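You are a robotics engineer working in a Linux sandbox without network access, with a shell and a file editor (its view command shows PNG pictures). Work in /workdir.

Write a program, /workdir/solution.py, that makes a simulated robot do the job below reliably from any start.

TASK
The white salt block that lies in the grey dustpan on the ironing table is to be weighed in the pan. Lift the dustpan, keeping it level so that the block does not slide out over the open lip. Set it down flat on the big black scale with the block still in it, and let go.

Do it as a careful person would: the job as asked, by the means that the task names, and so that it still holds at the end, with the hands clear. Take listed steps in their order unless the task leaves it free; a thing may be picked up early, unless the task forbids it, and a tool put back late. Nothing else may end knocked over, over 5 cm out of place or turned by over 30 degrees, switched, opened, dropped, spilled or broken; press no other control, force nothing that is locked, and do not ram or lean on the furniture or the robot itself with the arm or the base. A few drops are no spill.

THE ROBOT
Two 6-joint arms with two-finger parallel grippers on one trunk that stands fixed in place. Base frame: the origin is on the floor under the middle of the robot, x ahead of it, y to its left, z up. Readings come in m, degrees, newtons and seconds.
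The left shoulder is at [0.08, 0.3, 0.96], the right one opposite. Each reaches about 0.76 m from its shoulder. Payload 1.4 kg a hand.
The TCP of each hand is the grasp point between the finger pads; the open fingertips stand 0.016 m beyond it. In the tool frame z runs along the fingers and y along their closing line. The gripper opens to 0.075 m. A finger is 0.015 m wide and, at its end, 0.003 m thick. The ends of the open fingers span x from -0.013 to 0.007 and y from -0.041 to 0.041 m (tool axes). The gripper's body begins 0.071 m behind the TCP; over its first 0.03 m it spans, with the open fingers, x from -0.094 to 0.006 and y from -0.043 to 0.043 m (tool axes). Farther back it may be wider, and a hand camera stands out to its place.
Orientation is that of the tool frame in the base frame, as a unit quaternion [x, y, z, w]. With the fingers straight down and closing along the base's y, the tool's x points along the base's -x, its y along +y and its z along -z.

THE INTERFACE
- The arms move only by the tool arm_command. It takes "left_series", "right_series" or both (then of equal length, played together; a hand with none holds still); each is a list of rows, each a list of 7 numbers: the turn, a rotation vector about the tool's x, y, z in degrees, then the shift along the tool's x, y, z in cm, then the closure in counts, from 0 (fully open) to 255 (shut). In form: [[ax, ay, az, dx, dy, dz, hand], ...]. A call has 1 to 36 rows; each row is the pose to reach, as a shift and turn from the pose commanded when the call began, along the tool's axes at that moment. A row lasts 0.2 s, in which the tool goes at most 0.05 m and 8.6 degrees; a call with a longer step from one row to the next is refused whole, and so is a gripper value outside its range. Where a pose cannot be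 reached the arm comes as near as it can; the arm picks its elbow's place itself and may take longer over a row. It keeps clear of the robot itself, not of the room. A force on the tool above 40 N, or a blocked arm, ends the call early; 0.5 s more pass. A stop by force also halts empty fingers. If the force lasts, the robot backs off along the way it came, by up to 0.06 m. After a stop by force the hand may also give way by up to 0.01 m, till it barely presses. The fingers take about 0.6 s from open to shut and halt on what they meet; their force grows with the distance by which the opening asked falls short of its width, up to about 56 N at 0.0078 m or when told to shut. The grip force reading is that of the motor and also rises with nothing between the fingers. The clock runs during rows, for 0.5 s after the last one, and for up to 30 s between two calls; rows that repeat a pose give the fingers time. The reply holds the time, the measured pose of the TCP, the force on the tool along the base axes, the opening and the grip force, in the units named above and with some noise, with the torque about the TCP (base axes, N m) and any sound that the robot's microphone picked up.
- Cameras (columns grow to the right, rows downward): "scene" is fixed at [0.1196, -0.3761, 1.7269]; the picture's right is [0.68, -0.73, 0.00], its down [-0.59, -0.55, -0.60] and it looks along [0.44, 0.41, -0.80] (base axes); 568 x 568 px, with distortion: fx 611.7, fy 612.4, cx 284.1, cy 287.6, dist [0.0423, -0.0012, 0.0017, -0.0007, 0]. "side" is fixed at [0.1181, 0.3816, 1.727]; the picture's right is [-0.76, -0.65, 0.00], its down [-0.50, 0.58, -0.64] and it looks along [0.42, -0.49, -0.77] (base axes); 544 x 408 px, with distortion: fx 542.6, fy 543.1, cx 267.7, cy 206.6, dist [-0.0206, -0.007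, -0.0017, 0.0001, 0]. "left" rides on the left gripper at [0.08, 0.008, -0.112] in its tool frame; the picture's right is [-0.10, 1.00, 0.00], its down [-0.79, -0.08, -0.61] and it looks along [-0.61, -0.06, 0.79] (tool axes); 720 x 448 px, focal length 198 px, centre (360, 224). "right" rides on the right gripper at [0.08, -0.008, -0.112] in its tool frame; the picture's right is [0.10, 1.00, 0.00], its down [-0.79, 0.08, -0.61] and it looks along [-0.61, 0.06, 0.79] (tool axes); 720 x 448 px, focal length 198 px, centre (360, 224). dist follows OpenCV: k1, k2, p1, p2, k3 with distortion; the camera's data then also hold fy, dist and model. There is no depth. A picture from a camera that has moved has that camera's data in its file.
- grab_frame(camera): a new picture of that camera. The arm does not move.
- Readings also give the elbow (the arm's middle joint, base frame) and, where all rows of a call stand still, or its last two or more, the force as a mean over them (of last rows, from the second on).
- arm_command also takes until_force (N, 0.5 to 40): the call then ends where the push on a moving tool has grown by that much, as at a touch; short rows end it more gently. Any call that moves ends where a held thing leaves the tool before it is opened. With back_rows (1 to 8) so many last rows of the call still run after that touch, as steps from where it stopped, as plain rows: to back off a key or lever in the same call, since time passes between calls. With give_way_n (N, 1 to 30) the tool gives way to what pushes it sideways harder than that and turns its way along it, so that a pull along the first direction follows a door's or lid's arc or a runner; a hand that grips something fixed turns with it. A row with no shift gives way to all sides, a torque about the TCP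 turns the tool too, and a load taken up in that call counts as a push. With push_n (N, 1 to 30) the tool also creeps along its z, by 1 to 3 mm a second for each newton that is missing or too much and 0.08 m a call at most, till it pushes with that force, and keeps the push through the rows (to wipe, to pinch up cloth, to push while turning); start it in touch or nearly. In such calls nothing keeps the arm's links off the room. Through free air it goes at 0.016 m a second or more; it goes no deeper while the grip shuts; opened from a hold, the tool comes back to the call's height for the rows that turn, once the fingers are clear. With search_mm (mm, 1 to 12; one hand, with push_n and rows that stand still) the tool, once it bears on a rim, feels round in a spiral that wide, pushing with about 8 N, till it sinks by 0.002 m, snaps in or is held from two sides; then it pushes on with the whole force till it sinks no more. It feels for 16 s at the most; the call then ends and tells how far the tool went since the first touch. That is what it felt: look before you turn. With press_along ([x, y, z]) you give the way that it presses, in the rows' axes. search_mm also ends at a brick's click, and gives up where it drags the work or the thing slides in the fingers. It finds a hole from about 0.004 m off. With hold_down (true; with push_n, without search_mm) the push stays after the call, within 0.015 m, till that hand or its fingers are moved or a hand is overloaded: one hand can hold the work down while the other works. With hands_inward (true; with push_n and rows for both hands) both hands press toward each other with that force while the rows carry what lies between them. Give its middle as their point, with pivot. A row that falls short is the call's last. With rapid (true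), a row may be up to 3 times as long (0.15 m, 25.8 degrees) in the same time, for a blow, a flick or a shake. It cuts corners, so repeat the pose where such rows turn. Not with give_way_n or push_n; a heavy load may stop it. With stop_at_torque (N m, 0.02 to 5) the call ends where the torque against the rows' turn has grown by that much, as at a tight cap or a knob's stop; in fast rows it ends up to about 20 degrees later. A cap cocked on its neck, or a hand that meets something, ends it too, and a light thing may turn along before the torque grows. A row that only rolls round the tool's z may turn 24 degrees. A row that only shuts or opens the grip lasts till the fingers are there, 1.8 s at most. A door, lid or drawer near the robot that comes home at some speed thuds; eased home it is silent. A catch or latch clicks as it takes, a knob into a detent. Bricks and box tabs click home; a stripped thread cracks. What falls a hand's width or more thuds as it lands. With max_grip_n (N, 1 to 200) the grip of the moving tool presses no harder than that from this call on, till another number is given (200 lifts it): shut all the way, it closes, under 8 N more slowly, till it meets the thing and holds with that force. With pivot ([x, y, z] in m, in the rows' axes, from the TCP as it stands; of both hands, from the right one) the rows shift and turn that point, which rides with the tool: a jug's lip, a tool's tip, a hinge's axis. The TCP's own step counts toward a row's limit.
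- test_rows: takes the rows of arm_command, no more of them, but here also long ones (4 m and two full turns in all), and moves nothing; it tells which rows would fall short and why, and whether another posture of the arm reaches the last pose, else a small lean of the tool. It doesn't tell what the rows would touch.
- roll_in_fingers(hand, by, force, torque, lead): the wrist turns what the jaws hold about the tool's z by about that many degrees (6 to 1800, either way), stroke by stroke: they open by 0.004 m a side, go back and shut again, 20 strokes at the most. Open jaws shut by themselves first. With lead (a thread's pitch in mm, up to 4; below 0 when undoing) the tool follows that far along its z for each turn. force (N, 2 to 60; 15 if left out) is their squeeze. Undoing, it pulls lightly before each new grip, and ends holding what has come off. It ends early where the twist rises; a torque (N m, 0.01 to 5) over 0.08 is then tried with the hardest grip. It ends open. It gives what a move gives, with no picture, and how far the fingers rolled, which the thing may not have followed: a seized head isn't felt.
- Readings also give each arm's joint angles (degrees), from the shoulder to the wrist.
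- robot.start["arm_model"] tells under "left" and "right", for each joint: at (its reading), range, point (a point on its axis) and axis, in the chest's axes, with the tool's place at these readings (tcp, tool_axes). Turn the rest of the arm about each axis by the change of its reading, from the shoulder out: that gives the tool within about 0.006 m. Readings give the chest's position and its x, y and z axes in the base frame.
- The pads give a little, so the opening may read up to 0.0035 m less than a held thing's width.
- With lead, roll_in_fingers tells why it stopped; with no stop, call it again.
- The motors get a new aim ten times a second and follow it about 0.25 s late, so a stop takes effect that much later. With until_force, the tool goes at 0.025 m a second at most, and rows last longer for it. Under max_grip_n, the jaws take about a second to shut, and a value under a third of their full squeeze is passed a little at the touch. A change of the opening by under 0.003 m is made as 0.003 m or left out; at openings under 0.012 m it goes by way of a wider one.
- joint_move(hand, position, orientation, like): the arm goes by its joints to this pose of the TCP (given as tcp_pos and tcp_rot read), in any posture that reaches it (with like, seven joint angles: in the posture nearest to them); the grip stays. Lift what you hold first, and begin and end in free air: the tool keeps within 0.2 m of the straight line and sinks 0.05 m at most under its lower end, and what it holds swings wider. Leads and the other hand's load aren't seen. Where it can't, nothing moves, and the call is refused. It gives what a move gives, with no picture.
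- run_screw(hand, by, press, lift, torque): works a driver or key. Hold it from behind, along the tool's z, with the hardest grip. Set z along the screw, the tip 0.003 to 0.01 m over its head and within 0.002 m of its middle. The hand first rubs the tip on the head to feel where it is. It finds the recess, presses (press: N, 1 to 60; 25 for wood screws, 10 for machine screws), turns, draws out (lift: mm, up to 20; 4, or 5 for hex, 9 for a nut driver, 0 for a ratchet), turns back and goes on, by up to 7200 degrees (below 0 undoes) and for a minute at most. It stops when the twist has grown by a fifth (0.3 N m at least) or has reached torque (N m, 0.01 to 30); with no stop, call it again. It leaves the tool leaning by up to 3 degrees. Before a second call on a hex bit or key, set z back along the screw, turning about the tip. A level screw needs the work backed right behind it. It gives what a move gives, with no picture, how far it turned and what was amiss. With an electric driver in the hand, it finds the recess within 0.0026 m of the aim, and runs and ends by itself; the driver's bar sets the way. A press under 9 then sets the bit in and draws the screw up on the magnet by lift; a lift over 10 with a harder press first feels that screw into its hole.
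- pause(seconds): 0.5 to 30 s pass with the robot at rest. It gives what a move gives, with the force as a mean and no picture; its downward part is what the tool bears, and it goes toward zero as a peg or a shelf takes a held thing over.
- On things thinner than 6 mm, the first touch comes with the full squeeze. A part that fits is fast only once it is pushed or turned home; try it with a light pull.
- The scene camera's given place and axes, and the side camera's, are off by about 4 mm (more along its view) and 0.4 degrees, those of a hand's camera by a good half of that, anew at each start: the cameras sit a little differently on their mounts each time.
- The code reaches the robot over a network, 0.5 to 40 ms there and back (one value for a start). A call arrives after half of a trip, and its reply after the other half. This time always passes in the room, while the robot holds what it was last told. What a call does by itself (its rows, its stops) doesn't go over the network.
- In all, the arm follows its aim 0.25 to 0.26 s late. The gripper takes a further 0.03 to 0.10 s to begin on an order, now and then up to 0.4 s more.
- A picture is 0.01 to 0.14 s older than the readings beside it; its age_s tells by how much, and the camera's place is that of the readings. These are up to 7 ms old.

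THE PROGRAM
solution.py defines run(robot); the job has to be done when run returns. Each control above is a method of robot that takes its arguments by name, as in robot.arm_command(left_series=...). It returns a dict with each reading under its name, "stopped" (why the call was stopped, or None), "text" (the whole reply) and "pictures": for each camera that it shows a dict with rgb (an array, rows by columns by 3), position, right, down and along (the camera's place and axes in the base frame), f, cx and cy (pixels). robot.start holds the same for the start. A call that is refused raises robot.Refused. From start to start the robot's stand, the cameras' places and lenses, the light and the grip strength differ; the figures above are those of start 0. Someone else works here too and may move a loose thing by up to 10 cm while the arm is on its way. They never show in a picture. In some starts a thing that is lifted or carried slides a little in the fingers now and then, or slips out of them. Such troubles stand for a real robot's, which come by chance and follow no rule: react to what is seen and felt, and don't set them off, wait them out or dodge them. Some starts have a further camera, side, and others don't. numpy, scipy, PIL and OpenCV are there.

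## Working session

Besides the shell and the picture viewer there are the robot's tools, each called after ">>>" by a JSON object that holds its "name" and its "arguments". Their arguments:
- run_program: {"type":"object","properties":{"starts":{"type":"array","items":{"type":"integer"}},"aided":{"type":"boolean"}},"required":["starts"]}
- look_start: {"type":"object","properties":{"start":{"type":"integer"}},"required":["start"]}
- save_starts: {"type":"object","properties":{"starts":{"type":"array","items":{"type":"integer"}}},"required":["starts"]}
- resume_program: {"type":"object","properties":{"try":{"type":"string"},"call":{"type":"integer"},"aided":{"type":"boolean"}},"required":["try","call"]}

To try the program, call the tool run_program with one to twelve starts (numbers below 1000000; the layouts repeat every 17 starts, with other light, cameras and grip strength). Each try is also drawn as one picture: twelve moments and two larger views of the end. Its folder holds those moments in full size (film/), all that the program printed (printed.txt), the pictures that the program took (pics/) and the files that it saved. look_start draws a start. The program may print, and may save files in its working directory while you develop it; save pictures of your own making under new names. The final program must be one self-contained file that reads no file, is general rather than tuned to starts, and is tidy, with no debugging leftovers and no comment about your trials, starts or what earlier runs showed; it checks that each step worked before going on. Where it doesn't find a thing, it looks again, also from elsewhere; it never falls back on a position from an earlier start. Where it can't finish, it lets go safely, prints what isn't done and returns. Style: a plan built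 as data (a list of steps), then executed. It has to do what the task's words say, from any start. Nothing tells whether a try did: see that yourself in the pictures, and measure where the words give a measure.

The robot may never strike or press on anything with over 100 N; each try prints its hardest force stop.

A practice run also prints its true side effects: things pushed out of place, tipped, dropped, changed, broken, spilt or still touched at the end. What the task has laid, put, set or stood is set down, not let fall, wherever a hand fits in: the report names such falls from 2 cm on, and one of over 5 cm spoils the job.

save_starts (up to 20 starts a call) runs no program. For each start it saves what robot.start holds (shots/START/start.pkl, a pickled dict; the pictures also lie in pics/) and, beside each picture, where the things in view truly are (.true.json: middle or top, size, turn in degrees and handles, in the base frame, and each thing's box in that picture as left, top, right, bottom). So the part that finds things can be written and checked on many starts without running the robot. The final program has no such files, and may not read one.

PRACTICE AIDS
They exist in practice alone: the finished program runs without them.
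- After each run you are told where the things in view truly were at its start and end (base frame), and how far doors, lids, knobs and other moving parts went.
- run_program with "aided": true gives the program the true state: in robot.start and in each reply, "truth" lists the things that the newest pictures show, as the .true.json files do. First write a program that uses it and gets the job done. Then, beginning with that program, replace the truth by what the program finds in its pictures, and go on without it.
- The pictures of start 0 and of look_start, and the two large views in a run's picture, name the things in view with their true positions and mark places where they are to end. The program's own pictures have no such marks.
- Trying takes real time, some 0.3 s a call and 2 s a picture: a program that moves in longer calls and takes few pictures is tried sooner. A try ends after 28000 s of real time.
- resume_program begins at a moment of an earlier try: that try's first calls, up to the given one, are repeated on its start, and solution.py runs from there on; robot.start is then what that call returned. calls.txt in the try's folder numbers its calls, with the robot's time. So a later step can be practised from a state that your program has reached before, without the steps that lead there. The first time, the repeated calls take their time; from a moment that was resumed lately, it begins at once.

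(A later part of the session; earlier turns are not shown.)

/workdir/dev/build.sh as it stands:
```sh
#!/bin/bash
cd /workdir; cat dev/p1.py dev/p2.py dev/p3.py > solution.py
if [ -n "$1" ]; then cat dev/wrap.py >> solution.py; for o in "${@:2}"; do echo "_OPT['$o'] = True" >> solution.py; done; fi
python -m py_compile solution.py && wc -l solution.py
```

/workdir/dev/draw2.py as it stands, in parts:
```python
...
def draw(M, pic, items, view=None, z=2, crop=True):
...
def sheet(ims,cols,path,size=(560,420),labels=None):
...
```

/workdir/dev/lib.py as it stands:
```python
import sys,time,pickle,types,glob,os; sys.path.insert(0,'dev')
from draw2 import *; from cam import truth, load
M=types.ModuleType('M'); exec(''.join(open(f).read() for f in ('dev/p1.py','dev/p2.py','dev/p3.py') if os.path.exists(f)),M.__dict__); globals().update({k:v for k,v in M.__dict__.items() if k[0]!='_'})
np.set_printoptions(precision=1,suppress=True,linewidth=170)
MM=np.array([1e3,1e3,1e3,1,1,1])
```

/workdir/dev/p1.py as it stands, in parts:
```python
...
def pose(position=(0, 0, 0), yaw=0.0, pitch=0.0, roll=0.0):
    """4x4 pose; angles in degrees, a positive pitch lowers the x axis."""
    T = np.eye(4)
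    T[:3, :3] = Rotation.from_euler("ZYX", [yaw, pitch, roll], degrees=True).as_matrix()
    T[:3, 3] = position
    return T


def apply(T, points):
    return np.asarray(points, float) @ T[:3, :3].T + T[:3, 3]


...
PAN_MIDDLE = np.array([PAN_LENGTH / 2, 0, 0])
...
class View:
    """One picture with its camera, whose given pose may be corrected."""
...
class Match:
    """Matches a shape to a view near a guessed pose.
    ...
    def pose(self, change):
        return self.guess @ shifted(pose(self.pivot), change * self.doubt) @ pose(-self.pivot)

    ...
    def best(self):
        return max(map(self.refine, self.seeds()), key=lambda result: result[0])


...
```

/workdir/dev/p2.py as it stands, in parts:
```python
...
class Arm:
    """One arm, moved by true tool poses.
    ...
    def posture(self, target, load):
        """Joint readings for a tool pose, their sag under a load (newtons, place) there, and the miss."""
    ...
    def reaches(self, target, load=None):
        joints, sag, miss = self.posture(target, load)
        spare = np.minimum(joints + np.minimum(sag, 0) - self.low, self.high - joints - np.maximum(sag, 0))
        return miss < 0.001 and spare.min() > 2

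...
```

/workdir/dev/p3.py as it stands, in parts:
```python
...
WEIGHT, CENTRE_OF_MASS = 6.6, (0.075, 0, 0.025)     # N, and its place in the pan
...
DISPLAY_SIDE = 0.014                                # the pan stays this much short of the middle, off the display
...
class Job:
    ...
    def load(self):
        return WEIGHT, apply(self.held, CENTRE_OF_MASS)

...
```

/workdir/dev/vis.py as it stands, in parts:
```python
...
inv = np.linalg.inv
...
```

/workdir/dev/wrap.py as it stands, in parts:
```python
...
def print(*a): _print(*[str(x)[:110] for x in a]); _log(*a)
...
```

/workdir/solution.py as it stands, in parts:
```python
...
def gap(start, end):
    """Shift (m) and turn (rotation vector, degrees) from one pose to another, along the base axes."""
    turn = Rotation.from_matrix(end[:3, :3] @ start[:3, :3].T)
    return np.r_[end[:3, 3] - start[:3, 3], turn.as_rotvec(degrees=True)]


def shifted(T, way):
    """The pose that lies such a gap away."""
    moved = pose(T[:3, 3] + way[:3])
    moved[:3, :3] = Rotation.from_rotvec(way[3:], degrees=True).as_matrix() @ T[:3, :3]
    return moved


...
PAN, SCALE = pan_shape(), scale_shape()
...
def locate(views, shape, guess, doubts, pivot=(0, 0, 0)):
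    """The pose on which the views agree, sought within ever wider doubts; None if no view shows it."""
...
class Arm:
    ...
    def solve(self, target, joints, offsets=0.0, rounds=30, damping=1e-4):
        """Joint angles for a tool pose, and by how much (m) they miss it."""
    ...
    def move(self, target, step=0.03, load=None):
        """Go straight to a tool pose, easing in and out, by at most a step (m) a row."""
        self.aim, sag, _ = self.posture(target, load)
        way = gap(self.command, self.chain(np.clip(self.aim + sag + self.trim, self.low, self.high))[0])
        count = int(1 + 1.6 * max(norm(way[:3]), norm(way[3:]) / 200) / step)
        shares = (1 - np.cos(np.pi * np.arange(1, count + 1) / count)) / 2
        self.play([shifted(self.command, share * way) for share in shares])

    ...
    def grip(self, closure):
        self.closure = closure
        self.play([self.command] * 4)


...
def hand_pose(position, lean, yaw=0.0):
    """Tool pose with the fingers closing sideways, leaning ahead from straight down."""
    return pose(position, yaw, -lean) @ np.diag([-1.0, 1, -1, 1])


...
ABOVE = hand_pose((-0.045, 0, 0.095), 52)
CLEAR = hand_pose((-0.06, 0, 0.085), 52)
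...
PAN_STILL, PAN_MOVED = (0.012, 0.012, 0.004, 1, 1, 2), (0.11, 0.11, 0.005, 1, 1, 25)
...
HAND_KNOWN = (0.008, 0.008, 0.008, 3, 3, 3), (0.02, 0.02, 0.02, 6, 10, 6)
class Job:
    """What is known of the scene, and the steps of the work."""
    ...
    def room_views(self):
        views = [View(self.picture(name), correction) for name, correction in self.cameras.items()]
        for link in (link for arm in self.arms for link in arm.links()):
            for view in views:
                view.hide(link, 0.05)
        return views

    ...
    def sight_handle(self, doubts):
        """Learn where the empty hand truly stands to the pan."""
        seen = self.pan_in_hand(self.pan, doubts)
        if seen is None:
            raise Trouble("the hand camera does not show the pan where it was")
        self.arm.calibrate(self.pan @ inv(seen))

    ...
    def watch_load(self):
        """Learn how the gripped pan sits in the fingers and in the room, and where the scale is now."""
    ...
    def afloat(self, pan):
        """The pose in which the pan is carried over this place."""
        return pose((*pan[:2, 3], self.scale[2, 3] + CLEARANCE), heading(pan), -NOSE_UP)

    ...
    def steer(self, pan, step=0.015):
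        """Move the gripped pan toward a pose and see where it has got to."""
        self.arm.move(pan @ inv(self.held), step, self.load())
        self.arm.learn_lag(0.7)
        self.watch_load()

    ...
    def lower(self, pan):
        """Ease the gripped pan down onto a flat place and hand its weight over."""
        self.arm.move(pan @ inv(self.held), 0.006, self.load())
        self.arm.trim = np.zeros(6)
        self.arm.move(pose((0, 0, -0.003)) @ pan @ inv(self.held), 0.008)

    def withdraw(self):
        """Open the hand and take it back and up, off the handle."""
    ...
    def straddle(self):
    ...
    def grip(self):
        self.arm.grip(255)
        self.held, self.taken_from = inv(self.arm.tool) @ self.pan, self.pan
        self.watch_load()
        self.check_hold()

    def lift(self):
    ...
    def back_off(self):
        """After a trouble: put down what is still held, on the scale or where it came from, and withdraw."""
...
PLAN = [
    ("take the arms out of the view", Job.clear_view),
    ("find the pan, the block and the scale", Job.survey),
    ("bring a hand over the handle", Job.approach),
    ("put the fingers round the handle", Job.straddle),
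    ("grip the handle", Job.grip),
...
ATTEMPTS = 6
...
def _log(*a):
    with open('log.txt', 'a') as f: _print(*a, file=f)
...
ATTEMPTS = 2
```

```bash
cd /workdir; ls runs | tr '\n' ' '; for d in runs/009* runs/010*; do echo "== $d"; grep -v "sight_h\|survey" $d/printed.txt | cut -c1-330 | sed 's/  */ /g'; done; for s in 1 3 6 9 11; do grep survey runs/011_start$s/log.txt | head -1 | cut -c1-60; grep -h watch_l runs/011_start$s/log.txt | sed -n 2,4p | sed 's/  */ /g; s/hold.*err/err/; s/ P[0-9].*//'; done
```

```text
002_start0 003_start0 004_start0 005_start0 006_start0 006_start10 008_start0 008_start10 008_start2 008_start5 009_start10 009_start2 010_start10 010_start2 011_start1 011_start11 011_start3 011_start4 011_start6 011_start7 011_start8 011_start9 == runs/009_start10
 rows 4 dt 1.9 lead [ 0.1 -1.3 0.7 -0. -0.3 -0.4] |2 0.5| dq [-0.1 -0.1 0.1 -0.3 0.3 -0.1] moved 1 0.1 q [ 24.2 -21.2 147.7 -7. 111.7 16.6] [1.2, 1.4, 0.6]
 33.8 #25 watch_l pan [ 431 -220 882][-0.3 -0.3 -0.2] hold [-0.8 -0.5 -2. -0. 0.1 0.1] trim [ 0. -0.1 0.2 -0.3 0.5 -0.1] w21.4 g51 F[1 1 1] | [ 472 -220 918] y0.0 t0 z[0.886, 0.95] P74 P73 P80 S80 S83
 rows 6 dt 2.2 lead [10.6 4.2 22.5 2.4 -4.7 -0.6] |25 5.3| dq [ 0.1 -0.9 -0.8 -3.4 0.4 0.5] moved 2 0.5 q [ 24.1 -21.1 147.6 -7.4 111.9 16.1] [1.9, 0.6, -2.7]
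 !! call 27 stopped in row 3 (right hand): the arm was blocked; the commanded pose is now the measured one ["right joints allow a turn about the tool's z of: [100.0, -140.0]", 'stops so far: 1', 'stopped in row 3 (right hand): the arm was blocked; the commanded pose is now the measured one']
 rows 3 dt 1.7 lead [17.2 4.4 36.5 3. -7.6 -1. ] |41 8.3| dq [-0.1 -1.3 -1.4 -5.3 0.9 0. ] moved 2 0.5 q [ 24.3 -21.1 147.8 -7.4 111.7 16.6] [0.0, 0.0, -0.2]
Could not lift: stopped in row 3 (right hand): the arm was blocked; the commanded pose is now the measured one.
Not done: the pan with the block in it has not been seen lying flat on the scale.
cpu 14 time 38 calls 27
== runs/009_start2
 rows 4 dt 1.9 lead [ 0.9 -2.5 -3.2 -0.4 0.3 -0.3] |4 0.6| dq [-0.4 0.5 0.2 -0.4 -0. -0.2] moved 1 0.1 q [ 30. -8.4 140.7 -3.4 113.6 22.3] [-0.8, -0.1, 2.4]
 28.8 #23 watch_l pan [ 424 -174 891][ 0.1 -0. -0.1] hold [-1.2 0.1 -0.6 0.2 0.3 0.3] trim [-0.2 0.5 0.2 -0.4 -0. -0.2] w21.5 g59 F[-1 0 2] | [ 472 -170 918] y0.0 t0 z[0.886, 0.95] P75 P75 P73 S74 S87
 rows 6 dt 2.1 lead [13.5 5.1 20.5 2. -4.6 -0.8] |25 5.1| dq [-0. -0.8 -0.8 -3.5 0.9 -0. ] moved 2 0.3 q [ 30. -8.4 140.6 -3.5 113.7 22.3] [0.3, 1.1, -2.5]
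 rows 3 dt 1.1 lead [19.7 6.8 31.3 3.2 -6.9 -1.1] |38 7.7| dq [-0.1 -1.2 -1.2 -5.2 1.2 0.1] moved 1 0.2 q [ 30.1 -8.4 140.6 -3.6 113.8 22.2] [-2.5, -1.7, -4.4]
 rows 2 dt 1.0 lead [22.1 7.5 36.2 3.6 -7.9 -1.2] |43 8.7| dq [-0.1 -1.3 -1.4 -6. 1.3 -0.1] moved 1 0.4 q [ 30.1 -8.5 140.6 -3.7 114. 22.4] [-1.3, -1.2, -6.2]
 rows 2 dt 0.9 lead [24.6 9.5 41.7 4.2 -9.1 -1.2] |49 10.1| dq [ 0. -1.5 -1.6 -6.7 1.5 -0. ] moved 1 0.2 q [ 30. -8.5 140.6 -3.8 114. 22.3] [0.5, 0.6, -4.9]
 rows 2 dt 0.9 lead [ 27.4 10.5 47.4 4.8 -10.1 -1.4] |56 11.3| dq [ 0. -1.7 -1.7 -7.7 1.8 -0. ] moved 0 0.2 q [ 30. -8.5 140.5 -3.7 114. 22.3] [-1.2, -0.3, -6.3]
 rows 2 dt 0.9 lead [ 30.3 10.5 53. 5.3 -11.3 -1.7] |62 12.6| dq [-0.1 -1.9 -2. -8.6 1.9 -0.1] moved 1 0.1 q [ 30.1 -8.5 140.5 -3.7 114.1 22.4] [-0.9, 0.3, -8.8]
 rows 2 dt 0.9 lead [ 29.1 10.8 57.9 5.5 -12.6 -1.9] |66 13.9| dq [ 0.3 -2.8 -1.4 -9.5 2.7 -0.2] moved 2 0.3 q [ 30.1 -8.9 140.7 -3.9 114.1 22.2] [6.6, 5.0, -6.2]
 rows 2 dt 1.0 lead [ 31.3 10.7 62.8 5.7 -12.8 -2.1] |71 14.2| dq [ 0.1 -2.8 -2.3 -9. 2.7 -0.2] moved 3 0.4 q [ 30.3 -9.6 140.7 -2.8 114.1 22.2] [1.7, -0.2, -9.4]
 rows 2 dt 0.9 lead [ 33.2 11.2 65.6 5.8 -13. -2.2] |74 14.4| dq [ 0. -2.7 -3. -8.7 2.7 -0.2] moved 6 0.2 q [ 30.4 -10.6 140. -0.9 114.1 22.2] [2.1, -1.3, -10.9]
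 rows 3 dt 1.1 lead [ 31.3 10.4 65.8 5.8 -13. -2.2] |74 14.4| dq [ 0.1 -2.8 -2.8 -8.6 2.7 -0.2] moved 10 0.0 q [ 30.3 -11.4 138.1 1.7 114.1 22.2] [-1.3, -2.6, -10.0]
 rows 3 dt 1.1 lead [ 30. 10.1 65.5 5.9 -13. -2. ] |73 14.4| dq [ 0.3 -2.9 -2.7 -8.7 2.7 -0.2] moved 11 0.2 q [ 30.2 -12.2 136.2 4.4 114.1 22.2] [0.2, 0.2, -9.1]
 40.7 #37 watch_l pan [ 420 -176 922][0.3 0.7 0.1] hold [-0.5 0.7 -0.2 0.1 -0.1 0.2] trim [0. 0. 0. 0. 0. 0.] w21.5 g60 F[ 0 0 -9] | [ 469 -170 946] y0.0 t0 z[0.913, 0.979] P71 P68 P69 S74 S86
 rows 8 dt 2.6 lead [ 32. 9.9 54.1 5.3 -12.1 -2.5] |64 13.5| dq [ 0. -1.7 -1.8 -9.7 2.8 -0. ] moved 28 0.6 q [ 30.5 -8.6 140.8 -4.3 114.4 22.2] [-0.7, -0.8, -3.7]
 rows 14 dt 3.3 lead [ 3. -0.7 1.3 -0.2 -0.7 -0.5] |3 0.9| dq [-0.1 0.2 -0. -0.7 0.6 -0.2] moved 4 0.5 q [ 30.6 -8.5 141.2 -4.3 114.2 22.4] [0.6, -0.5, 2.6]
again, in one move
 !! call 40 stopped in row 14 (right hand): the arm was blocked; the commanded pose is now the measured one ["right joints allow a turn about the tool's z of: [90.0, -140.0]", 'stops so far: 1', 'stopped in row 14 (right hand): the arm was blocked; the commanded pose is now the measured one']
 rows 14 dt 4.0 lead [ 48.8 14. 90.9 7.4 -19.5 -3.5] |104 21.2| dq [ 0.3 -3.6 -3.7 -13.7 5.2 -1. ] moved 19 5.6 q [ 30.7 -11.2 138.1 7.2 112.9 22.9] [0.4, 0.7, -2.5]
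Could not lift: stopped in row 14 (right hand): the arm was blocked; the commanded pose is now the measured one.
Not done: the pan with the block in it has not been seen lying flat on the scale.
cpu 11 time 51 calls 40
== runs/010_start10
 35.9 #25 watch_l pan [ 431 -220 882][-0.2 -0.3 -0.2] hold [ 0.4 -0.8 -0.7 -0.2 0. 0.2] trim [-0. -0.3 0.4 0.3 0.3 -0.1] w21.6 g50 F[3 1 0] | None P75 P73 P80 S80 S83
err [ 15.4 -14.5 -48.7 -4.2 10.5 2.7] sag [ 26.6 7.3 62.1 5.1 -12.8 -1.4]
small 24/4.9(true 74/16.6) 28/5.7(true 78/17.5) 35/6.9(true 82/18.5) STOP the arm was blocked; the comm
big 62/12.5(true 107/24.1) STOP : the arm was blocked; the com
still 62/12.5(true 108/24.1) STOP : the arm was blocked; the com
until 62/12.6(true 108/24.3) STOP : the arm was blocked; the com
rapid 63/12.8(true 108/24.3) STOP : the arm was blocked; the com
turn 2/0.9(true 53/12.7) 2/1.2(true 53/13.1) 2/1.6(true 53/13.4) 2/1.2(true 53/13.1)
shift 17/2.6(true 68/14.2) 20/3.2(true 70/14.9) 23/3.9(true 72/15.4) 25/4.3(true 75/16.0)
Done: the pan lies flat on the scale with the block in it, and the hands are clear.
cpu 17 time 36 calls 25
== runs/010_start2
 29.8 #23 watch_l pan [ 424 -174 890][ 0.2 -0.1 -0.1] hold [-0.9 0.5 -0.2 0.1 0.2 -0. ] trim [-0.3 0.5 0.5 -1. -0.1 -0.3] w21.5 g59 F[-2 -1 2] | None P75 P75 P71 S74 S87
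err [ 1.1 -7.6 -3.1 -3.5 3. 2.4] sag [ 32.2 10.7 56. 5.4 -12. -2.1]
small 49/10.0(true 52/14.9) 53/10.9(true 56/15.7) 57/11.9(true 61/16.5) 62/12.6(true 65/17.4)
big 56/11.3(true 59/16.1)
still 56/11.3(true 59/16.0)
until 56/11.3(true 60/16.0)
rapid 56/11.2(true 59/16.0)
turn 1/1.2(true 8/6.1) 2/1.4(true 9/6.3) 4/1.6(true 8/6.4) 5/2.0(true 9/6.7)
shift 22/3.6(true 26/8.3) 26/4.3(true 30/9.1) 29/4.8(true 33/9.3) 32/5.5(true 35/9.9)
Done: the pan lies flat on the scale with the block in it, and the hands are clear.
cpu 12 time 30 calls 23
  8.2 #6 survey pan [ 431 -222  883][-0.1 -0.  -0.1] scale [
 36.4 #27 watch_l pan [ 429 -222 888][ 0.2 0.9 -0.3] err [-7 1 4 -1 -1 2] lead 74/74 w21.6 g58 F[ 1 0 -8] | [ 471 -221 922] y0.0 t1 z[0.886, 0.958]
 39.0 #31 watch_l pan [ 429 -224 915][ 0. -1. -0.2] err [-6 0 2 -2 -1 1] lead 79/80 w21.6 g57 F[ 0 -1 -10] | [ 469 -222 952] y0.0 t1 z[0.918, 0.986]
 40.5 #35 watch_l pan [ 430 -223 919][ 0.1 -1.3 -0.1] err [-6 0 1 -1 -1 2] lead 79/81 w21.6 g58 F[ 1 -2 -9] | [ 470 -221 957] y0.0 t1 z[0.923, 0.992]
  8.2 #6 survey pan [ 480 -174  890][-0.3  0.1 -0.3] scale [
 38.8 #27 watch_l pan [ 479 -174 896][ 0.2 1.5 -0.2] err [-2 -1 7 2 -1 -2] lead 73/68 w21.8 g60 F[ 1 0 -9] | [ 522 -171 923] y0.0 t2 z[0.886, 0.96]
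 43.6 #31 watch_l pan [ 477 -175 920][-0.1 -0.2 -0.3] err [-2 -2 6 2 -1 -2] lead 81/76 w21.8 g60 F[ 0 -1 -10] | [ 520 -171 949] y0.0 t0 z[0.917, 0.981]
 45.1 #35 watch_l pan [ 478 -175 925][-0.2 -0.8 -0.2] err [-2 -2 6 2 0 -2] lead 82/78 w21.8 g60 F[ 1 0 -10] | [ 520 -171 954] y0.0 t0 z[0.921, 0.988]
  8.2 #6 survey pan [ 478 -173  881][-0.   0.1 -0.6] scale [
 38.5 #27 watch_l pan [ 477 -174 884][ 0.3 -0.5 -0.5] err [ 0 -6 -10 -3 2 0] lead 76/86 w21.5 g52 F[ 2 1 -8] | [ 520 -171 921] y0.0 t0 z[0.889, 0.954]
 41.0 #31 watch_l pan [ 475 -174 914][ 0.2 -0.7 -0.4] err [ 0 -6 -10 -3 2 0] lead 81/90 w21.5 g53 F[ 0 -2 -10] | [ 518 -171 951] y0.0 t1 z[0.917, 0.984]
 43.4 #35 watch_l pan [ 467 -127 930][ 1.6 -1.9 1. ] err [-1 -7 -4 -3 2 0] lead 73/79 w21.5 g53 F[-3 -4 -9] | [ 512 -123 963] y1.0 t2 z[0.923, 1.003]
  8.2 #6 survey pan [ 486 -171  882][-0.   0.5 -0.4] scale [
 36.3 #27 watch_l pan [ 484 -168 889][-0.1 1.4 -0.4] err [10 -1 -8 -2 5 2] lead 71/75 w21.8 g57 F[ 2 1 -8] | [ 522 -170 922] y0.0 t1 z[0.886, 0.958]
 39.0 #31 watch_l pan [ 481 -169 911][0.2 0.1 0.1] err [ 9 0 -8 -2 4 2] lead 81/85 w21.8 g57 F[ 0 -1 -10] | [ 518 -171 943] y0.0 t0 z[0.911, 0.976]
 40.5 #35 watch_l pan [ 482 -170 916][ 0.2 -0.8 -0.2] err [10 1 -7 -2 4 2] lead 83/86 w21.8 g58 F[ 2 1 -7] | [ 519 -172 950] y0.0 t1 z[0.915, 0.985]
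  8.1 #6 survey pan [ 425 -166  882][ 0.2  0.2 -0.2] scale [
 36.2 #27 watch_l pan [ 422 -167 885][ 0.1 0.1 -0.3] err [ 2 2 -13 -1 4 1] lead 71/82 w21.4 g50 F[ 2 0 -8] | [ 469 -172 919] y0.0 t0 z[0.886, 0.953]
 73.0 #54 watch_l pan [ 431 -113 953][ 0.5 -1.8 5.4] err [12 53 60 5 1 1] lead 3/84 w21.4 g49 F[-2 -1 0] | [ 469 -170 918] y0.0 t0 z[0.886, 0.95]
 78.7 #58 watch_l pan [ 430 -110 959][ 0.5 -2.2 5.5] err [11 56 60 5 1 1] lead 72/50 w21.4 g49 F[ 2 0 -10] | [ 467 -171 920] y0.0 t0 z[0.888, 0.952]
```

```bash
cd /workdir; cat > dev/exp3.py <<'E'

def _try(a, T, rows=2, **opt):
    way = gap(a.command, T)
    poses = [shifted(a.command, way * (k + 1) / rows) for k in range(rows)]
    ways = [gap(np.eye(4), inv(a.command) @ P) for P in poses]
    r = a.reply = a.robot.r.arm_command(**{a.side + '_series': [[*w[3:].tolist(), *(100 * w[:3]).tolist(), 255] for w in ways]}, **opt)
    a.joints = np.array(r[a.side + '_joint angles'])[a.JOINTS]
    g = gap(a.reading, T) * _MM; q, _ = a.solve(T, a.joints)
    a.command = a.reading if r['stopped'] else T
    return r['stopped'], '%.0f/%.1f dq%s F%s' % (norm(g[:3]), norm(g[3:]), q - a.joints, np.round(r[a.side + '_wrist_force']))
def _probe(j):
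    a = j.arms[0]; a.grip(255)
    a.move(hand_pose((0.29, 0.31, 1.02), 10), 0.04)
    for lean, x, turn in ((0, 0.5, 0), (50, 0.48, 0), (50, 0.48, -1.5), (50, 0.48, 1.)):
        top = hand_pose((x, j.scale[1, 3] + 0.03, 0.97), lean); a.move(top)
        a.move(hand_pose((x, j.scale[1, 3] + 0.03, 0.925), lean)); T0 = a.command; out = []
        for k in range(1, 24):
            s, txt = _try(a, shifted(T0, np.array([0, 0, -0.007 * k, 0, turn * k, 0])))
            out.append(txt)
            if s: out.append('STOP ' + s[20:70]); break
        _log(lean, turn, *out[-4:], sep='\n  ') if 0 else _log('lean', lean, turn, '\n  ' + '\n  '.join(out[-5:]))
        a.move(top)
    j.done = True
PLAN[2] = ('probe', _probe); ATTEMPTS = 1
Job.back_off = lambda j: None
E
dev/build.sh dev; cat dev/exp3.py >> solution.py
```

```text
871 solution.py
```

>>> {"name": "run_program", "arguments": {"starts": [7], "aided": true}}

```text
start 7: the program ran to its end; ended at 91 s after 76 calls; force stops 2, the hardest at 45 N; side effects: none; picture: runs/012_start7/film.png
truly, at the start (base frame, m): dustpan middle [0.472, -0.22, 0.918], turned 0.0 degrees; bathroom scale pan top [0.502, 0.12, 0.91], turned 90.0 degrees; clothes peg middle [0.486, 0.401, 0.889], turned -89.0 degrees; clothes peg jaw middle [0.495, 0.405, 0.889], turned to -0.0 degrees (shut 0.0, open 17.0); salt block middle [0.51, -0.22, 0.912], turned 90.0 degrees; clothes peg middle [0.514, 0.399, 0.889], turned -92.0 degrees; clothes peg jaw middle [0.522, 0.402, 0.889], turned to -0.0 degrees (shut 0.0, open 17.0); clothes peg middle [0.543, 0.392, 0.889], turned -91.0 degrees; clothes peg middle [0.487, 0.485, 0.889], turned -88.0 degrees; clothes peg jaw middle [0.551, 0.395, 0.889], turned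 to -0.0 degrees (shut 0.0, open 17.0); clothes peg jaw middle [0.495, 0.489, 0.889], turned to -0.0 degrees (shut 0.0, open 17.0); bathroom scale middle [0.52, 0.12, 0.898], turned 90.0 degrees; clothes peg middle [0.57, 0.389, 0.889], turned -87.0 degrees; clothes peg middle [0.514, 0.483, 0.889], turned -93.0 degrees; peg box middle [0.558, 0.43, 0.9], turned -90.0 degrees; clothes peg jaw middle [0.523, 0.486, 0.889], turned to -0.0 degrees (shut 0.0, open 17.0)
truly, at the end (base frame, m): dustpan middle [0.472, -0.22, 0.918], turned 0.0 degrees; bathroom scale pan top [0.503, 0.12, 0.91], turned 90.0 degrees; bathroom scale middle [0.521, 0.12, 0.898], turned 90.0 degrees; clothes peg middle [0.543, 0.392, 0.889], turned -91.0 degrees; clothes peg middle [0.486, 0.401, 0.889], turned -89.0 degrees; clothes peg middle [0.514, 0.399, 0.889], turned -92.0 degrees; clothes peg jaw middle [0.495, 0.405, 0.889], turned to -0.0 degrees (shut 0.0, open 17.0); clothes peg jaw middle [0.551, 0.395, 0.889], turned to -0.0 degrees (shut 0.0, open 17.0); clothes peg jaw middle [0.522, 0.402, 0.889], turned to -0.0 degrees (shut 0.0, open 17.0); clothes peg middle [0.57, 0.389, 0.889], turned -87.0 degrees; clothes peg jaw middle [0.578, 0.393, 0.889], turned to -0.0 degrees (shut 0.0, open 17.0); clothes peg middle [0.598, 0.397, 0.889], turned -90.0 degrees; clothes peg jaw middle [0.606, 0.401, 0.889], turned to -0.0 degrees (shut 0.0, open 17.0); weighing cup middle [0.715, 0.32, 0.918], turned 90.0 degrees; peg box middle [0.558, 0.43, 0.9], turned -90.0 degrees; steam cleaner switch middle [0.782, 0.168, 0.93], slid to 0.0 (shut 0.0, open 0.016)
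truly, parts that move: clothes peg jaw turns from 0 (shut) to 17 (open) degrees: -0 at the start, -0 to -0 on the way, -0 at the end; clothes peg jaw turns from 0 (shut) to 17 (open) degrees: -0 at the start, -0 to -0 on the way, -0 at the end; clothes peg jaw turns from 0 (shut) to 17 (open) degrees: -0 at the start, -0 to -0 on the way, -0 at the end; clothes peg jaw turns from 0 (shut) to 17 (open) degrees: -0 at the start, -0 to -0 on the way, -0 at the end; clothes peg jaw turns from 0 (shut) to 17 (open) degrees: -0 at the start, -0 to -0 on the way, -0 at the end; powder scale tare button slides from 0 (shut) to 2 (open) mm: -0 at the start, -0 to -0 on the way, -0 at the end; clothes peg jaw turns from 0 (shut) to 17 (open) degrees: -0 at the start, -0 to -0 on the way, -0 at the end; clothes peg jaw turns from 0 (shut) to 17 (open) degrees: -0 at the start, -0 to -0 on the way, -0 at the end
Done: the pan lies flat on the scale with the block in it, and the hands are clear.
cpu 9 time 91 calls 20
```

```bash
cd /workdir; cat runs/012_start7/log.txt | cut -c1-200
```

```text
  8.2 #6 survey pan [ 425 -218  882][-0.1  0.2 -0.4] scale [518 123 905][-0.4  0.   0. ] | [ 472 -220  918] y0.0 t0 z[0.886, 0.95] | [520 120 898] y90.0 t0 z[0.886, 0.91] | blk [ 510 -220  912] y90.0 
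lean 0 0 
  89/5.1 dq[ 0.1  9.2  3.9 -8.1  0.1  0. ] F[-3.  2. 30.]
  94/5.0 dq[ 0.1  9.4  4.8 -9.3  0.1  0.1] F[-3.  1. 31.]
  101/5.0 dq[  0.2   9.9   5.4 -10.2   0.1   0.1] F[-3.  2. 34.]
  119/4.0 dq[  0.2  11.7   6.4 -14.    0.2   0.2] F[-0.  1.  4.]
  STOP ft hand): the arm was blocked (hand on something o
lean 50 0 
  62/9.7 dq[-1.   3.1  2.9  3.9 -2.3  1.2] F[-15.   2.  24.]
  64/9.9 dq[-1.3  3.5  3.   3.6 -2.6  1.4] F[-18.   2.  26.]
  71/10.4 dq[-1.5  4.3  3.2  3.  -2.9  1.5] F[-21.   4.  29.]
  85/11.6 dq[-1.9  6.4  3.8  1.5 -4.2  2. ] F[-1. -1.  3.]
  STOP ft hand): the force on the tool passed its limit a
lean 50 -1.5 
  52/8.2 dq[ 0.8  2.6  2.7  2.8  1.3 -0.4] F[-2.  1. 19.]
  61/8.4 dq[0.7 4.3 3.3 0.7 1.7 0.3] F[-6.  1. 27.]
  67/8.1 dq[ 0.5  5.8  3.7 -1.2  2.2  0.8] F[-10.   4.  34.]
  82/7.4 dq[ 0.4  8.6  5.4 -6.3  2.6  1.5] F[-2.  1.  5.]
  STOP ft hand): the force on the tool passed its limit a
lean 50 1.0 
  138/23.3 dq[-0.4  6.6  4.9 11.6  0.1 -0.6] F[-6.  2. 22.]
  144/24.1 dq[-0.5  7.1  5.2 11.8  0.5 -0.6] F[-8.  2. 26.]
  151/25.0 dq[-0.4  7.8  5.2 11.9  0.6 -0.5] F[-7.  2. 25.]
  175/28.7 dq[-0.5  9.7  5.6 13.3  1.4 -0.6] F[-0.  0.  6.]
  STOP ft hand): the arm was blocked (hand on something o
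Done: the pan lies flat on the scale with the block in it, and the hands are clear.
cpu 9 time 91 calls 20
```

```bash
cd /workdir; cat > dev/t17.py <<'E'
from lib import *
class R: pass
r=R(); r.start=pickle.load(open('shots/0/start.pkl','rb'))
a=Arm(r,'right')
for lean,x,z in ((52,-.025,.029),(45,-.021,.026),(40,-.019,.026),(35,-.018,.026),(30,-.017,.026)):
    G=hand_pose((x,0,z),lean); held=inv(G); load=(6.6,apply(held,CENTRE_OF_MASS))
    def post(pan):
        a.joints=a.zero.copy()
        for _ in range(2): j,sag,miss=a.posture(pan@G,load); a.joints=j
        return j,sag
    print('lean',lean,'pick',*post(pose((0.428,-0.22,0.886))),post(pose((0.478,-0.17,0.886)))[1])
    for sc in ((0.57,0.17),(0.52,0.17),(0.52,0.12)):
        S=pose((*sc,0.924))
        choices = sorted(((back, aside, yaw) for back in (0,.01, 0.02, 0.03) for aside in (0,.01, 0.02, 0.03, 0.05) for yaw in range(0, 45, 5)), key=lambda c: 1.5 * c[0] + c[1] + 0.0015 * c[2])
        for back,aside,yaw in choices:
            pan=S@pose((-DISPLAY_SIDE-back,-aside,0),yaw)@pose(-PAN_MIDDLE)@pose(pitch=-1.5)
            j,sag=post(pan)
            if a.reaches(pan@G,load): print('   ',sc,back,aside,yaw,j,sag); break
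E
python dev/t17.py
```

```text
lean 52 pick [ 18.5 -10.2 142.6  -2.9 104.5  11.7] [ 0.  -2.  -2.2 -9.5  1.6 -0. ] [ 0.  -2.3 -2.2 -9.2  2.1  0. ]
    (0.57, 0.17) 0 0 0 [ 61.5  60.1  30.5  56.5 135.   47.7] [ 0.  -2.9 -1.8 -5.3  5.8 -0. ]
    (0.52, 0.17) 0 0 0 [ 66.4  51.6  45.9  54.1 137.5  53.8] [ 0.  -2.7 -1.7 -4.5  6.3 -0. ]
    (0.52, 0.12) 0 0 0 [ 64.   36.8  71.8  40.7 136.3  50.7] [ 0.  -2.5 -1.8 -4.9  6.1  0. ]
lean 45 pick [ 17.1  -5.8 135.    7.  102.   12.3] [ 0.  -2.  -2.1 -8.5  1.5 -0. ] [ 0.  -2.3 -2.1 -8.3  2.  -0. ]
    (0.57, 0.17) 0 0 5 [ 58.4  58.4  31.5  57.9 125.6  42.9] [ 0.  -2.9 -1.9 -5.7  4.8 -0. ]
    (0.52, 0.17) 0 0 0 [ 64.3  60.2  27.   68.2 130.8  55.1] [ 0.  -2.8 -1.7 -4.2  5.8 -0. ]
    (0.52, 0.12) 0 0 0 [ 61.7  40.6  62.8  50.  129.7  52. ] [ 0.  -2.6 -1.8 -4.6  5.5 -0. ]
lean 40 pick [ 16.2  -2.5 129.3  14.4 100.3  12.6] [ 0.  -2.  -2.1 -7.8  1.4 -0. ] [ 0.  -2.3 -2.1 -7.6  1.8  0. ]
    (0.57, 0.17) 0 0 10 [ 55.9  57.1  32.2  59.  118.4  37.7] [ 0.  -3.  -1.9 -6.   4.  -0. ]
    (0.52, 0.17) 0 0 5 [ 61.8  54.4  36.4  63.2 123.7  48.9] [ 0.  -2.8 -1.8 -4.8  4.9 -0. ]
    (0.52, 0.12) 0 0 0 [ 60.1  44.   55.1  57.2 125.1  52.6] [ 0.  -2.6 -1.7 -4.4  5.1 -0. ]
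lean 35 pick [ 15.4   0.9 123.6  21.5  98.8  12.8] [ 0.  -2.  -2.  -7.1  1.3 -0. ] [ 0.  -2.3 -2.  -6.9  1.7 -0. ]
    (0.57, 0.17) 0 0 20 [ 51.9  52.   40.5  55.3 108.3  26.7] [ 0.  -3.  -2.  -6.5  2.6 -0. ]
    (0.52, 0.17) 0 0 10 [ 59.4  52.7  38.3  63.3 116.8  43.2] [ 0.  -2.8 -1.8 -5.1  4.  -0. ]
    (0.52, 0.12) 0 0 0 [ 58.6  48.1  46.   64.8 120.5  52.9] [ 0.  -2.6 -1.7 -4.1  4.7 -0. ]
lean 30 pick [ 14.7   4.6 117.8  28.4  97.3  12.9] [ 0.  -2.  -1.9 -6.4  1.1 -0. ] [ 0.  -2.3 -1.9 -6.2  1.6 -0. ]
    (0.57, 0.17) 0 0 30 [48.  54.  35.3 60.4 99.3 15.6] [ 0.  -3.  -2.  -6.5  1.4 -0. ]
    (0.52, 0.17) 0 0 15 [ 56.9  53.8  34.9  66.8 110.4  37.5] [ 0.  -2.8 -1.8 -5.1  3.2 -0. ]
    (0.52, 0.12) 0 0 0 [ 57.1  54.3  33.2  74.  116.1  52.9] [ 0.  -2.6 -1.6 -3.8  4.3 -0. ]
```

```bash
cd /workdir; cat > dev/exp4.py <<'E'

_G = [(40, -.022, .026), (40, -.018, .026), (40, -.020, .023), (33, -.019, .024), (45, -.020, .023)]
def _dq(a): return a.solve(a.command, a.joints)[0] - a.joints
def _probe(j):
    global GRASP, ABOVE, CLEAR
    for lean, x, z in _G:
        GRASP = hand_pose((x, 0, z), lean); ABOVE = CLEAR = hand_pose((-0.04, 0, 0.095), lean)
        _log('== grasp', lean, x, z)
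        try:
            j.arm.move(j.pan @ ABOVE); j.sight_handle(HAND_KNOWN)
            j.straddle(); j.grip(); j.lift(); _log('dq', _dq(j.arm))
            for dy in (0.03, 0): j.steer(j.afloat(j.taken_from @ pose((0, dy, 0))), 0.03)
            j.lower(j.taken_from); j.watch_load(); j.withdraw()
        except Trouble as t:
            _log('TROUBLE', t); j.back_off()
        j.pan = locate(j.room_views(), PAN, j.taken_from, [PAN_STILL, PAN_MOVED], PAN_MIDDLE)
        if j.pan is None: j.pan = j.taken_from
    j.done = True
PLAN[3] = ('probe', _probe); ATTEMPTS = 1
E
dev/build.sh dev; cat dev/exp4.py >> solution.py
```

```text
871 solution.py
```

>>> {"name": "run_program", "arguments": {"starts": [7], "aided": true}}

```text
start 7: the program crashed; ended at 37 s after 24 calls; force stops 0; side effects: none; picture: runs/013_start7/film.png
truly, at the start (base frame, m): dustpan middle [0.472, -0.22, 0.918], turned 0.0 degrees; bathroom scale pan top [0.502, 0.12, 0.91], turned 90.0 degrees; clothes peg middle [0.486, 0.401, 0.889], turned -89.0 degrees; clothes peg jaw middle [0.495, 0.405, 0.889], turned to -0.0 degrees (shut 0.0, open 17.0); salt block middle [0.51, -0.22, 0.912], turned 90.0 degrees; clothes peg middle [0.514, 0.399, 0.889], turned -92.0 degrees; clothes peg jaw middle [0.522, 0.402, 0.889], turned to -0.0 degrees (shut 0.0, open 17.0); clothes peg middle [0.543, 0.392, 0.889], turned -91.0 degrees; clothes peg middle [0.487, 0.485, 0.889], turned -88.0 degrees; clothes peg jaw middle [0.551, 0.395, 0.889], turned to -0.0 degrees (shut 0.0, open 17.0); clothes peg jaw middle [0.495, 0.489, 0.889], turned to -0.0 degrees (shut 0.0, open 17.0); bathroom scale middle [0.52, 0.12, 0.898], turned 90.0 degrees; clothes peg middle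 [0.57, 0.389, 0.889], turned -87.0 degrees; clothes peg middle [0.514, 0.483, 0.889], turned -93.0 degrees; peg box middle [0.558, 0.43, 0.9], turned -90.0 degrees; clothes peg jaw middle [0.523, 0.486, 0.889], turned to -0.0 degrees (shut 0.0, open 17.0)
truly, at the end (base frame, m): dustpan middle [0.472, -0.22, 0.918], turned 0.0 degrees; bathroom scale pan top [0.502, 0.12, 0.91], turned 90.0 degrees; salt block middle [0.51, -0.22, 0.912], turned 90.0 degrees; clothes peg middle [0.486, 0.401, 0.889], turned -89.0 degrees; clothes peg middle [0.487, 0.485, 0.889], turned -88.0 degrees; clothes peg jaw middle [0.495, 0.405, 0.889], turned to -0.0 degrees (shut 0.0, open 17.0); clothes peg jaw middle [0.495, 0.489, 0.889], turned to -0.0 degrees (shut 0.0, open 17.0); powder scale tare button middle [0.452, 0.625, 0.899], slid to -0.0 (shut 0.0, open 0.002); clothes peg middle [0.514, 0.483, 0.889], turned -93.0 degrees; clothes peg middle [0.514, 0.399, 0.889], turned -92.0 degrees; clothes peg jaw middle [0.523, 0.486, 0.889], turned to -0.0 degrees (shut 0.0, open 17.0); clothes peg jaw middle [0.522, 0.402, 0.889], turned to -0.0 degrees (shut 0.0, open 17.0); clothes peg middle [0.542, 0.48, 0.889], turned -92.0 degrees; clothes peg middle [0.543, 0.392, 0.889], turned -91.0 degrees; clothes peg jaw middle [0.551, 0.483, 0.889], turned to -0.0 degrees (shut 0.0, open 17.0); clothes peg jaw middle [0.551, 0.395, 0.889], turned to -0.0 degrees (shut 0.0, open 17.0)
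truly, parts that move: clothes peg jaw turns from 0 (shut) to 17 (open) degrees: -0 at the start, -0 to -0 on the way, -0 at the end; clothes peg jaw turns from 0 (shut) to 17 (open) degrees: -0 at the start, -0 to -0 on the way, -0 at the end; clothes peg jaw turns from 0 (shut) to 17 (open) degrees: -0 at the start, -0 to -0 on the way, -0 at the end; clothes peg jaw turns from 0 (shut) to 17 (open) degrees: -0 at the start, -0 to -0 on the way, -0 at the end; clothes peg jaw turns from 0 (shut) to 17 (open) degrees: -0 at the start, -0 to -0 on the way, -0 at the end; powder scale tare button slides from 0 (shut) to 2 (open) mm: -0 at the start, -0 to -0 on the way, -0 at the end; clothes peg jaw turns from 0 (shut) to 17 (open) degrees: -0 at the start, -0 to -0 on the way, -0 at the end
Traceback (most recent call last):
  File "solution.py", line 869, in run
    t = _time.process_time(); _run(_Robot(robot)); print('cpu %.0f time %.0f calls %d' % (_time.process_time() - t, _S['t'], _S['n']))
                              ~~~~^^^^^^^^^^^^^^^
  File "solution.py", line 804, in run
    step(job)
    ~~~~^^^^^
  File "solution.py", line 887, in _probe
    j.pan = locate(j.room_views(), PAN, j.taken_from, [PAN_STILL, PAN_MOVED], PAN_MIDDLE)
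            ~~~~~~^^^^^^^^^^^^^^^^^^^^^^^^^^^^^^^^^^^^^^^^^^^^^^^^^^^^^^^^^^^^^^^^^^^^^^^
  File "solution.py", line 317, in locate
    score, T = Match(view, shape, guess, doubt, pivot).best()
               ~~~~~~~~~~~~~~~~~~~~~~~~~~~~~~~~~~~~~~~~~~~~^^
  File "solution.py", line 850, in _b
    r = _best(s); _S['scores'].append('%s%d' % ('P' if s.shape is PAN else 'S', 100 * r[0])); return r
  File "solution.py", line 306, in best
    return max(map(self.refine, self.seeds()), key=lambda result: result[0])
                                ~~~~~~~~~~^^
  File "solution.py", line 271, in seeds
    J = self.outline(np.zeros(6))[3]
        ~~~~~~~~~~~~^^^^^^^^^^^^^
  File "solution.py", line 248, in outline
    points, tangents = self.edges(change)
                       ~~~~~~~~~~^^^^^^^^
  File "solution.py", line 244, in edges
    return self.shape.visible(apply(inv(self.pose(change)), self.view.eye))
                                        ~~~~~~~~~^^^^^^^^
  File "solution.py", line 236, in pose
    return self.guess @ shifted(pose(self.pivot), change * self.doubt) @ pose(-self.pivot)
           ~~~~~~~~~~~^~~~~~~~~~~~~~~~~~~~~~~~~~~~~~~~~~~~~~~~~~~~~~~~
ValueError: matmul: Input operand 0 does not have enough dimensions (has 0, gufunc core with signature (n?,k),(k,m?)->(n?,m?) requires 1)
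```

```bash
cd /workdir; grep -v sight_h runs/013_start7/log.txt | sed 's/  */ /g; s/ err [^]]*]//; s/ P[0-9].*//; s/watch_l pan \[[^]]*]//' | cut -c1-200
```

```text
 8.2 #6 survey pan [ 425 -218 882][-0.1 0.2 -0.4] scale [518 123 906][-0.4 0. 0. ] | [ 472 -220 918] y0.0 t0 z[0.886, 0.95] | [520 120 898] y90.0 t0 z[0.886, 0.91] | blk [ 510 -220 912] y90.0 t0 z[0.8
== grasp 40 -0.022 0.026
TROUBLE the hand camera does not show the pan where it was
```

```bash
cd /workdir; grep sight_h runs/013_start7/log.txt | sed 's/  */ /g' | cut -c1-200; ls runs/013_start7/pics | grep right.png
```

```text
 20.5 #11 sight_h toG [-53.6 4.2 143.3 1.4 17.1 -0. ] err [-6 4 -2 2 -1 0] off [ 0.8 -1.9 2.2 -1.2 -0.3 1.6] F[ 0 -2 -3] P75 P76 P72
 24.6 #15 sight_h toG [-17.9 -2. 67.3 -0. 0.1 -0.5] err [-5 3 -2 1 -1 0] off [ 0.6 -1.8 2.4 -1.8 0.1 1.3] F[6 1 3] P75 P73 P64
 26.5 #17 sight_h toG [-19.7 1.5 67.2 -0.2 -0.3 0.6] err [-5 5 -3 1 -1 0] off [ 0.8 -1.6 2.5 -2. -0.2 1.3] F[-6 -1 -3] P63
 28.8 #19 sight_h toG [ 0.8 2.1 4.5 0.2 -0.4 -0.2] err [-6 5 -1 1 -1 0] off [ 0.8 -1.6 2.5 -2. -0.2 1.3] F[0 0 2] P48 P50
000_right.png
013_right.png
017_right.png
019_right.png
021_right.png
```

View /workdir/runs/013_start7/pics/021_right.png

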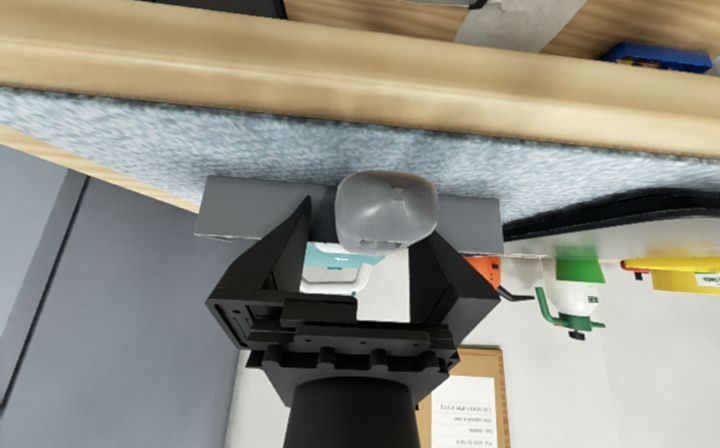

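```bash
cd /workdir; cat dev/draw2.py; ls runs/011_start7/pics | grep right.png | tr '\n' ' '
```

```text
import numpy as np, cv2
def draw(M, pic, items, view=None, z=2, crop=True):
    view = view or M.View(pic)
    im=np.asarray(pic['rgb'])[...,::-1].copy(); im[view.free==0]=im[view.free==0]*.6+(60,0,0)
    im=cv2.resize(im,None,fx=z,fy=z,interpolation=cv2.INTER_CUBIC); allp=[]
    for k,(shape,T) in enumerate(items):
        if T is None: continue
        uv=M.Match(view,shape,T,np.ones(6),np.zeros(3)).outline(np.zeros(6))[0]; uv=uv[np.all(np.abs(uv)<3000,1)]; allp.append(uv)
        for u in uv: cv2.circle(im,tuple(map(int,np.round((u+.5)*z-.5))),1+(z>1 and not crop),[(0,0,255),(0,255,0),(255,0,255),(0,255,255)][k%4],-1)
    if crop and allp:
        a=np.vstack(allp)
        lo=np.maximum(a.min(0)-20,0)*z; hi=np.maximum((a.max(0)+20)*z,lo+40)
        c=im[int(lo[1]):int(hi[1]),int(lo[0]):int(hi[0])]
        if c.size: im=c
    return im
def sheet(ims,cols,path,size=(560,420),labels=None):
    out=[]
    for k,im in enumerate(ims):
        s=min(size[0]/im.shape[1],size[1]/im.shape[0]); im=cv2.resize(im,None,fx=s,fy=s,interpolation=cv2.INTER_AREA)
        c=np.zeros((size[1],size[0],3),np.uint8); c[:im.shape[0],:im.shape[1]]=im[:size[1],:size[0]]
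        if labels: cv2.putText(c,str(labels[k]),(4,18),0,0.55,(0,255,255),2)
        out.append(c)
    while len(out)%cols: out.append(out[0]*0)
    cv2.imwrite(path,np.vstack([np.hstack(out[i:i+cols]) for i in range(0,len(out),cols)]))
000_right.png 013_right.png 017_right.png 019_right.png 021_right.png 025_right.png 029_right.png 033_right.png 037_right.png 041_right.png 045_right.png 049_right.png 053_right.png 057_right.png 062_right.png 
```

```bash
cd /workdir; cat > dev/t18.py <<'E'
from lib import *
ims=[]
for f,lean,x,z in (('runs/013_start7/pics/021_right.png',40,-.021,.030),('runs/011_start7/pics/025_right.png',52,-.025,.029)):
    pic=load(f); v=View(pic)
    ax=np.column_stack([pic[k] for k in ('right','down','along')])
    loc=Rotation.from_matrix(np.array([[.1,1,0],[-.79,.08,-.61],[-.61,.06,.79]]).T).as_matrix()
    T=np.eye(4); T[:3,:3]=ax@loc.T; T[:3,3]=pic['position']-T[:3,:3]@[.08,-.008,-.112]
    g=T@inv(hand_pose((x,0,z),lean))
    s,P=Match(v,PAN,g,HAND_KNOWN[0],(x,0,z)).best(); print(s, gap(hand_pose((x,0,z),lean),inv(P)@T)*MM)
    ims.append(draw(M,pic,[(PAN,P)],z=3))
sheet(ims,1,'dev/o.png',size=(1100,480))
E
python dev/t18.py
```

```text
0.4800646431226599 [ 1.1  0.8  0.4  0.2 -0.3 -0.5]
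0.6381702577515568 [ 4.  -0.1  3.5  0.2 -3.  -0.6]
```

View /workdir/dev/o.png

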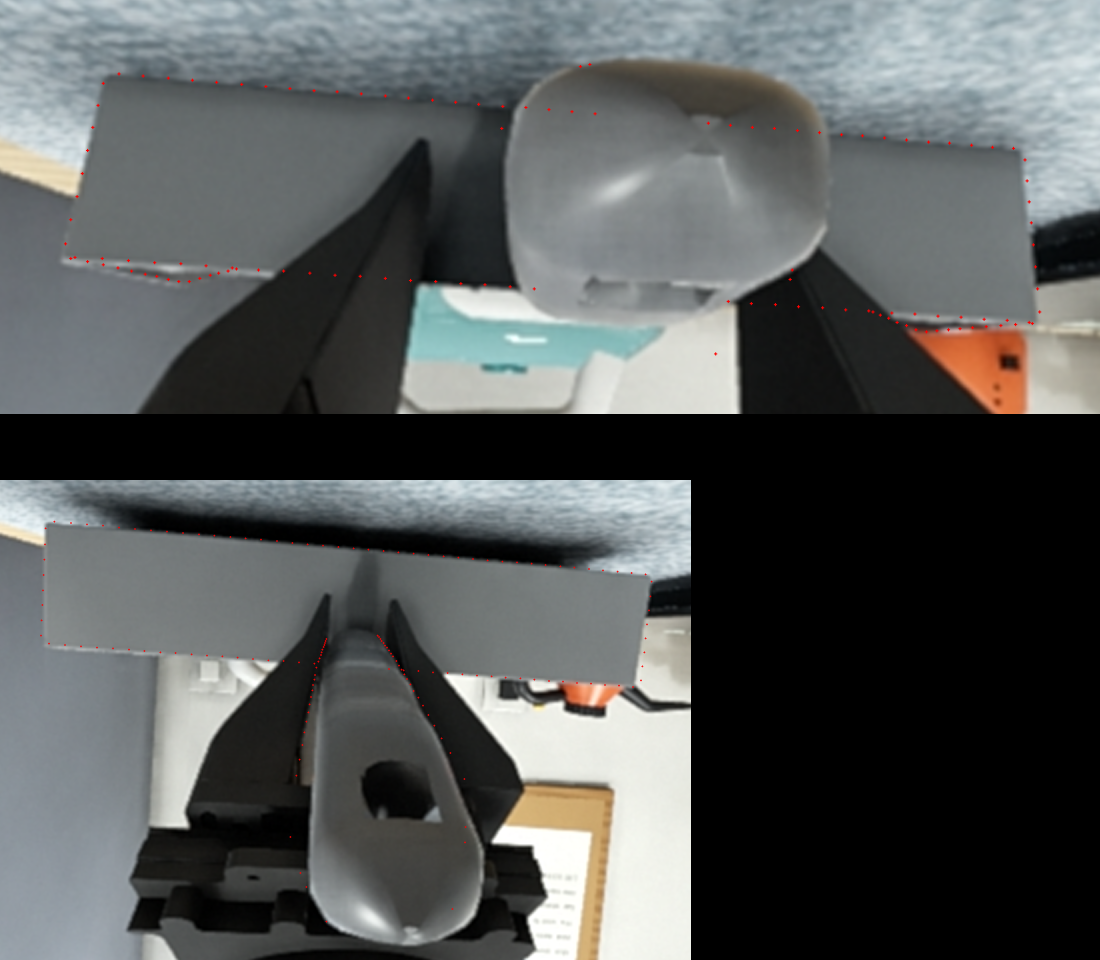

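```bash
cd /workdir; sed -i 's/^PLAN\[3\]/FOUND = 0.40\nPLAN[3]/; s/j.taken_from, \[PAN_STILL/j.pan, [PAN_STILL/; s/^        if j.pan is None.*//' dev/exp4.py; dev/build.sh dev; cat dev/exp4.py >> solution.py
```

```text
871 solution.py
```

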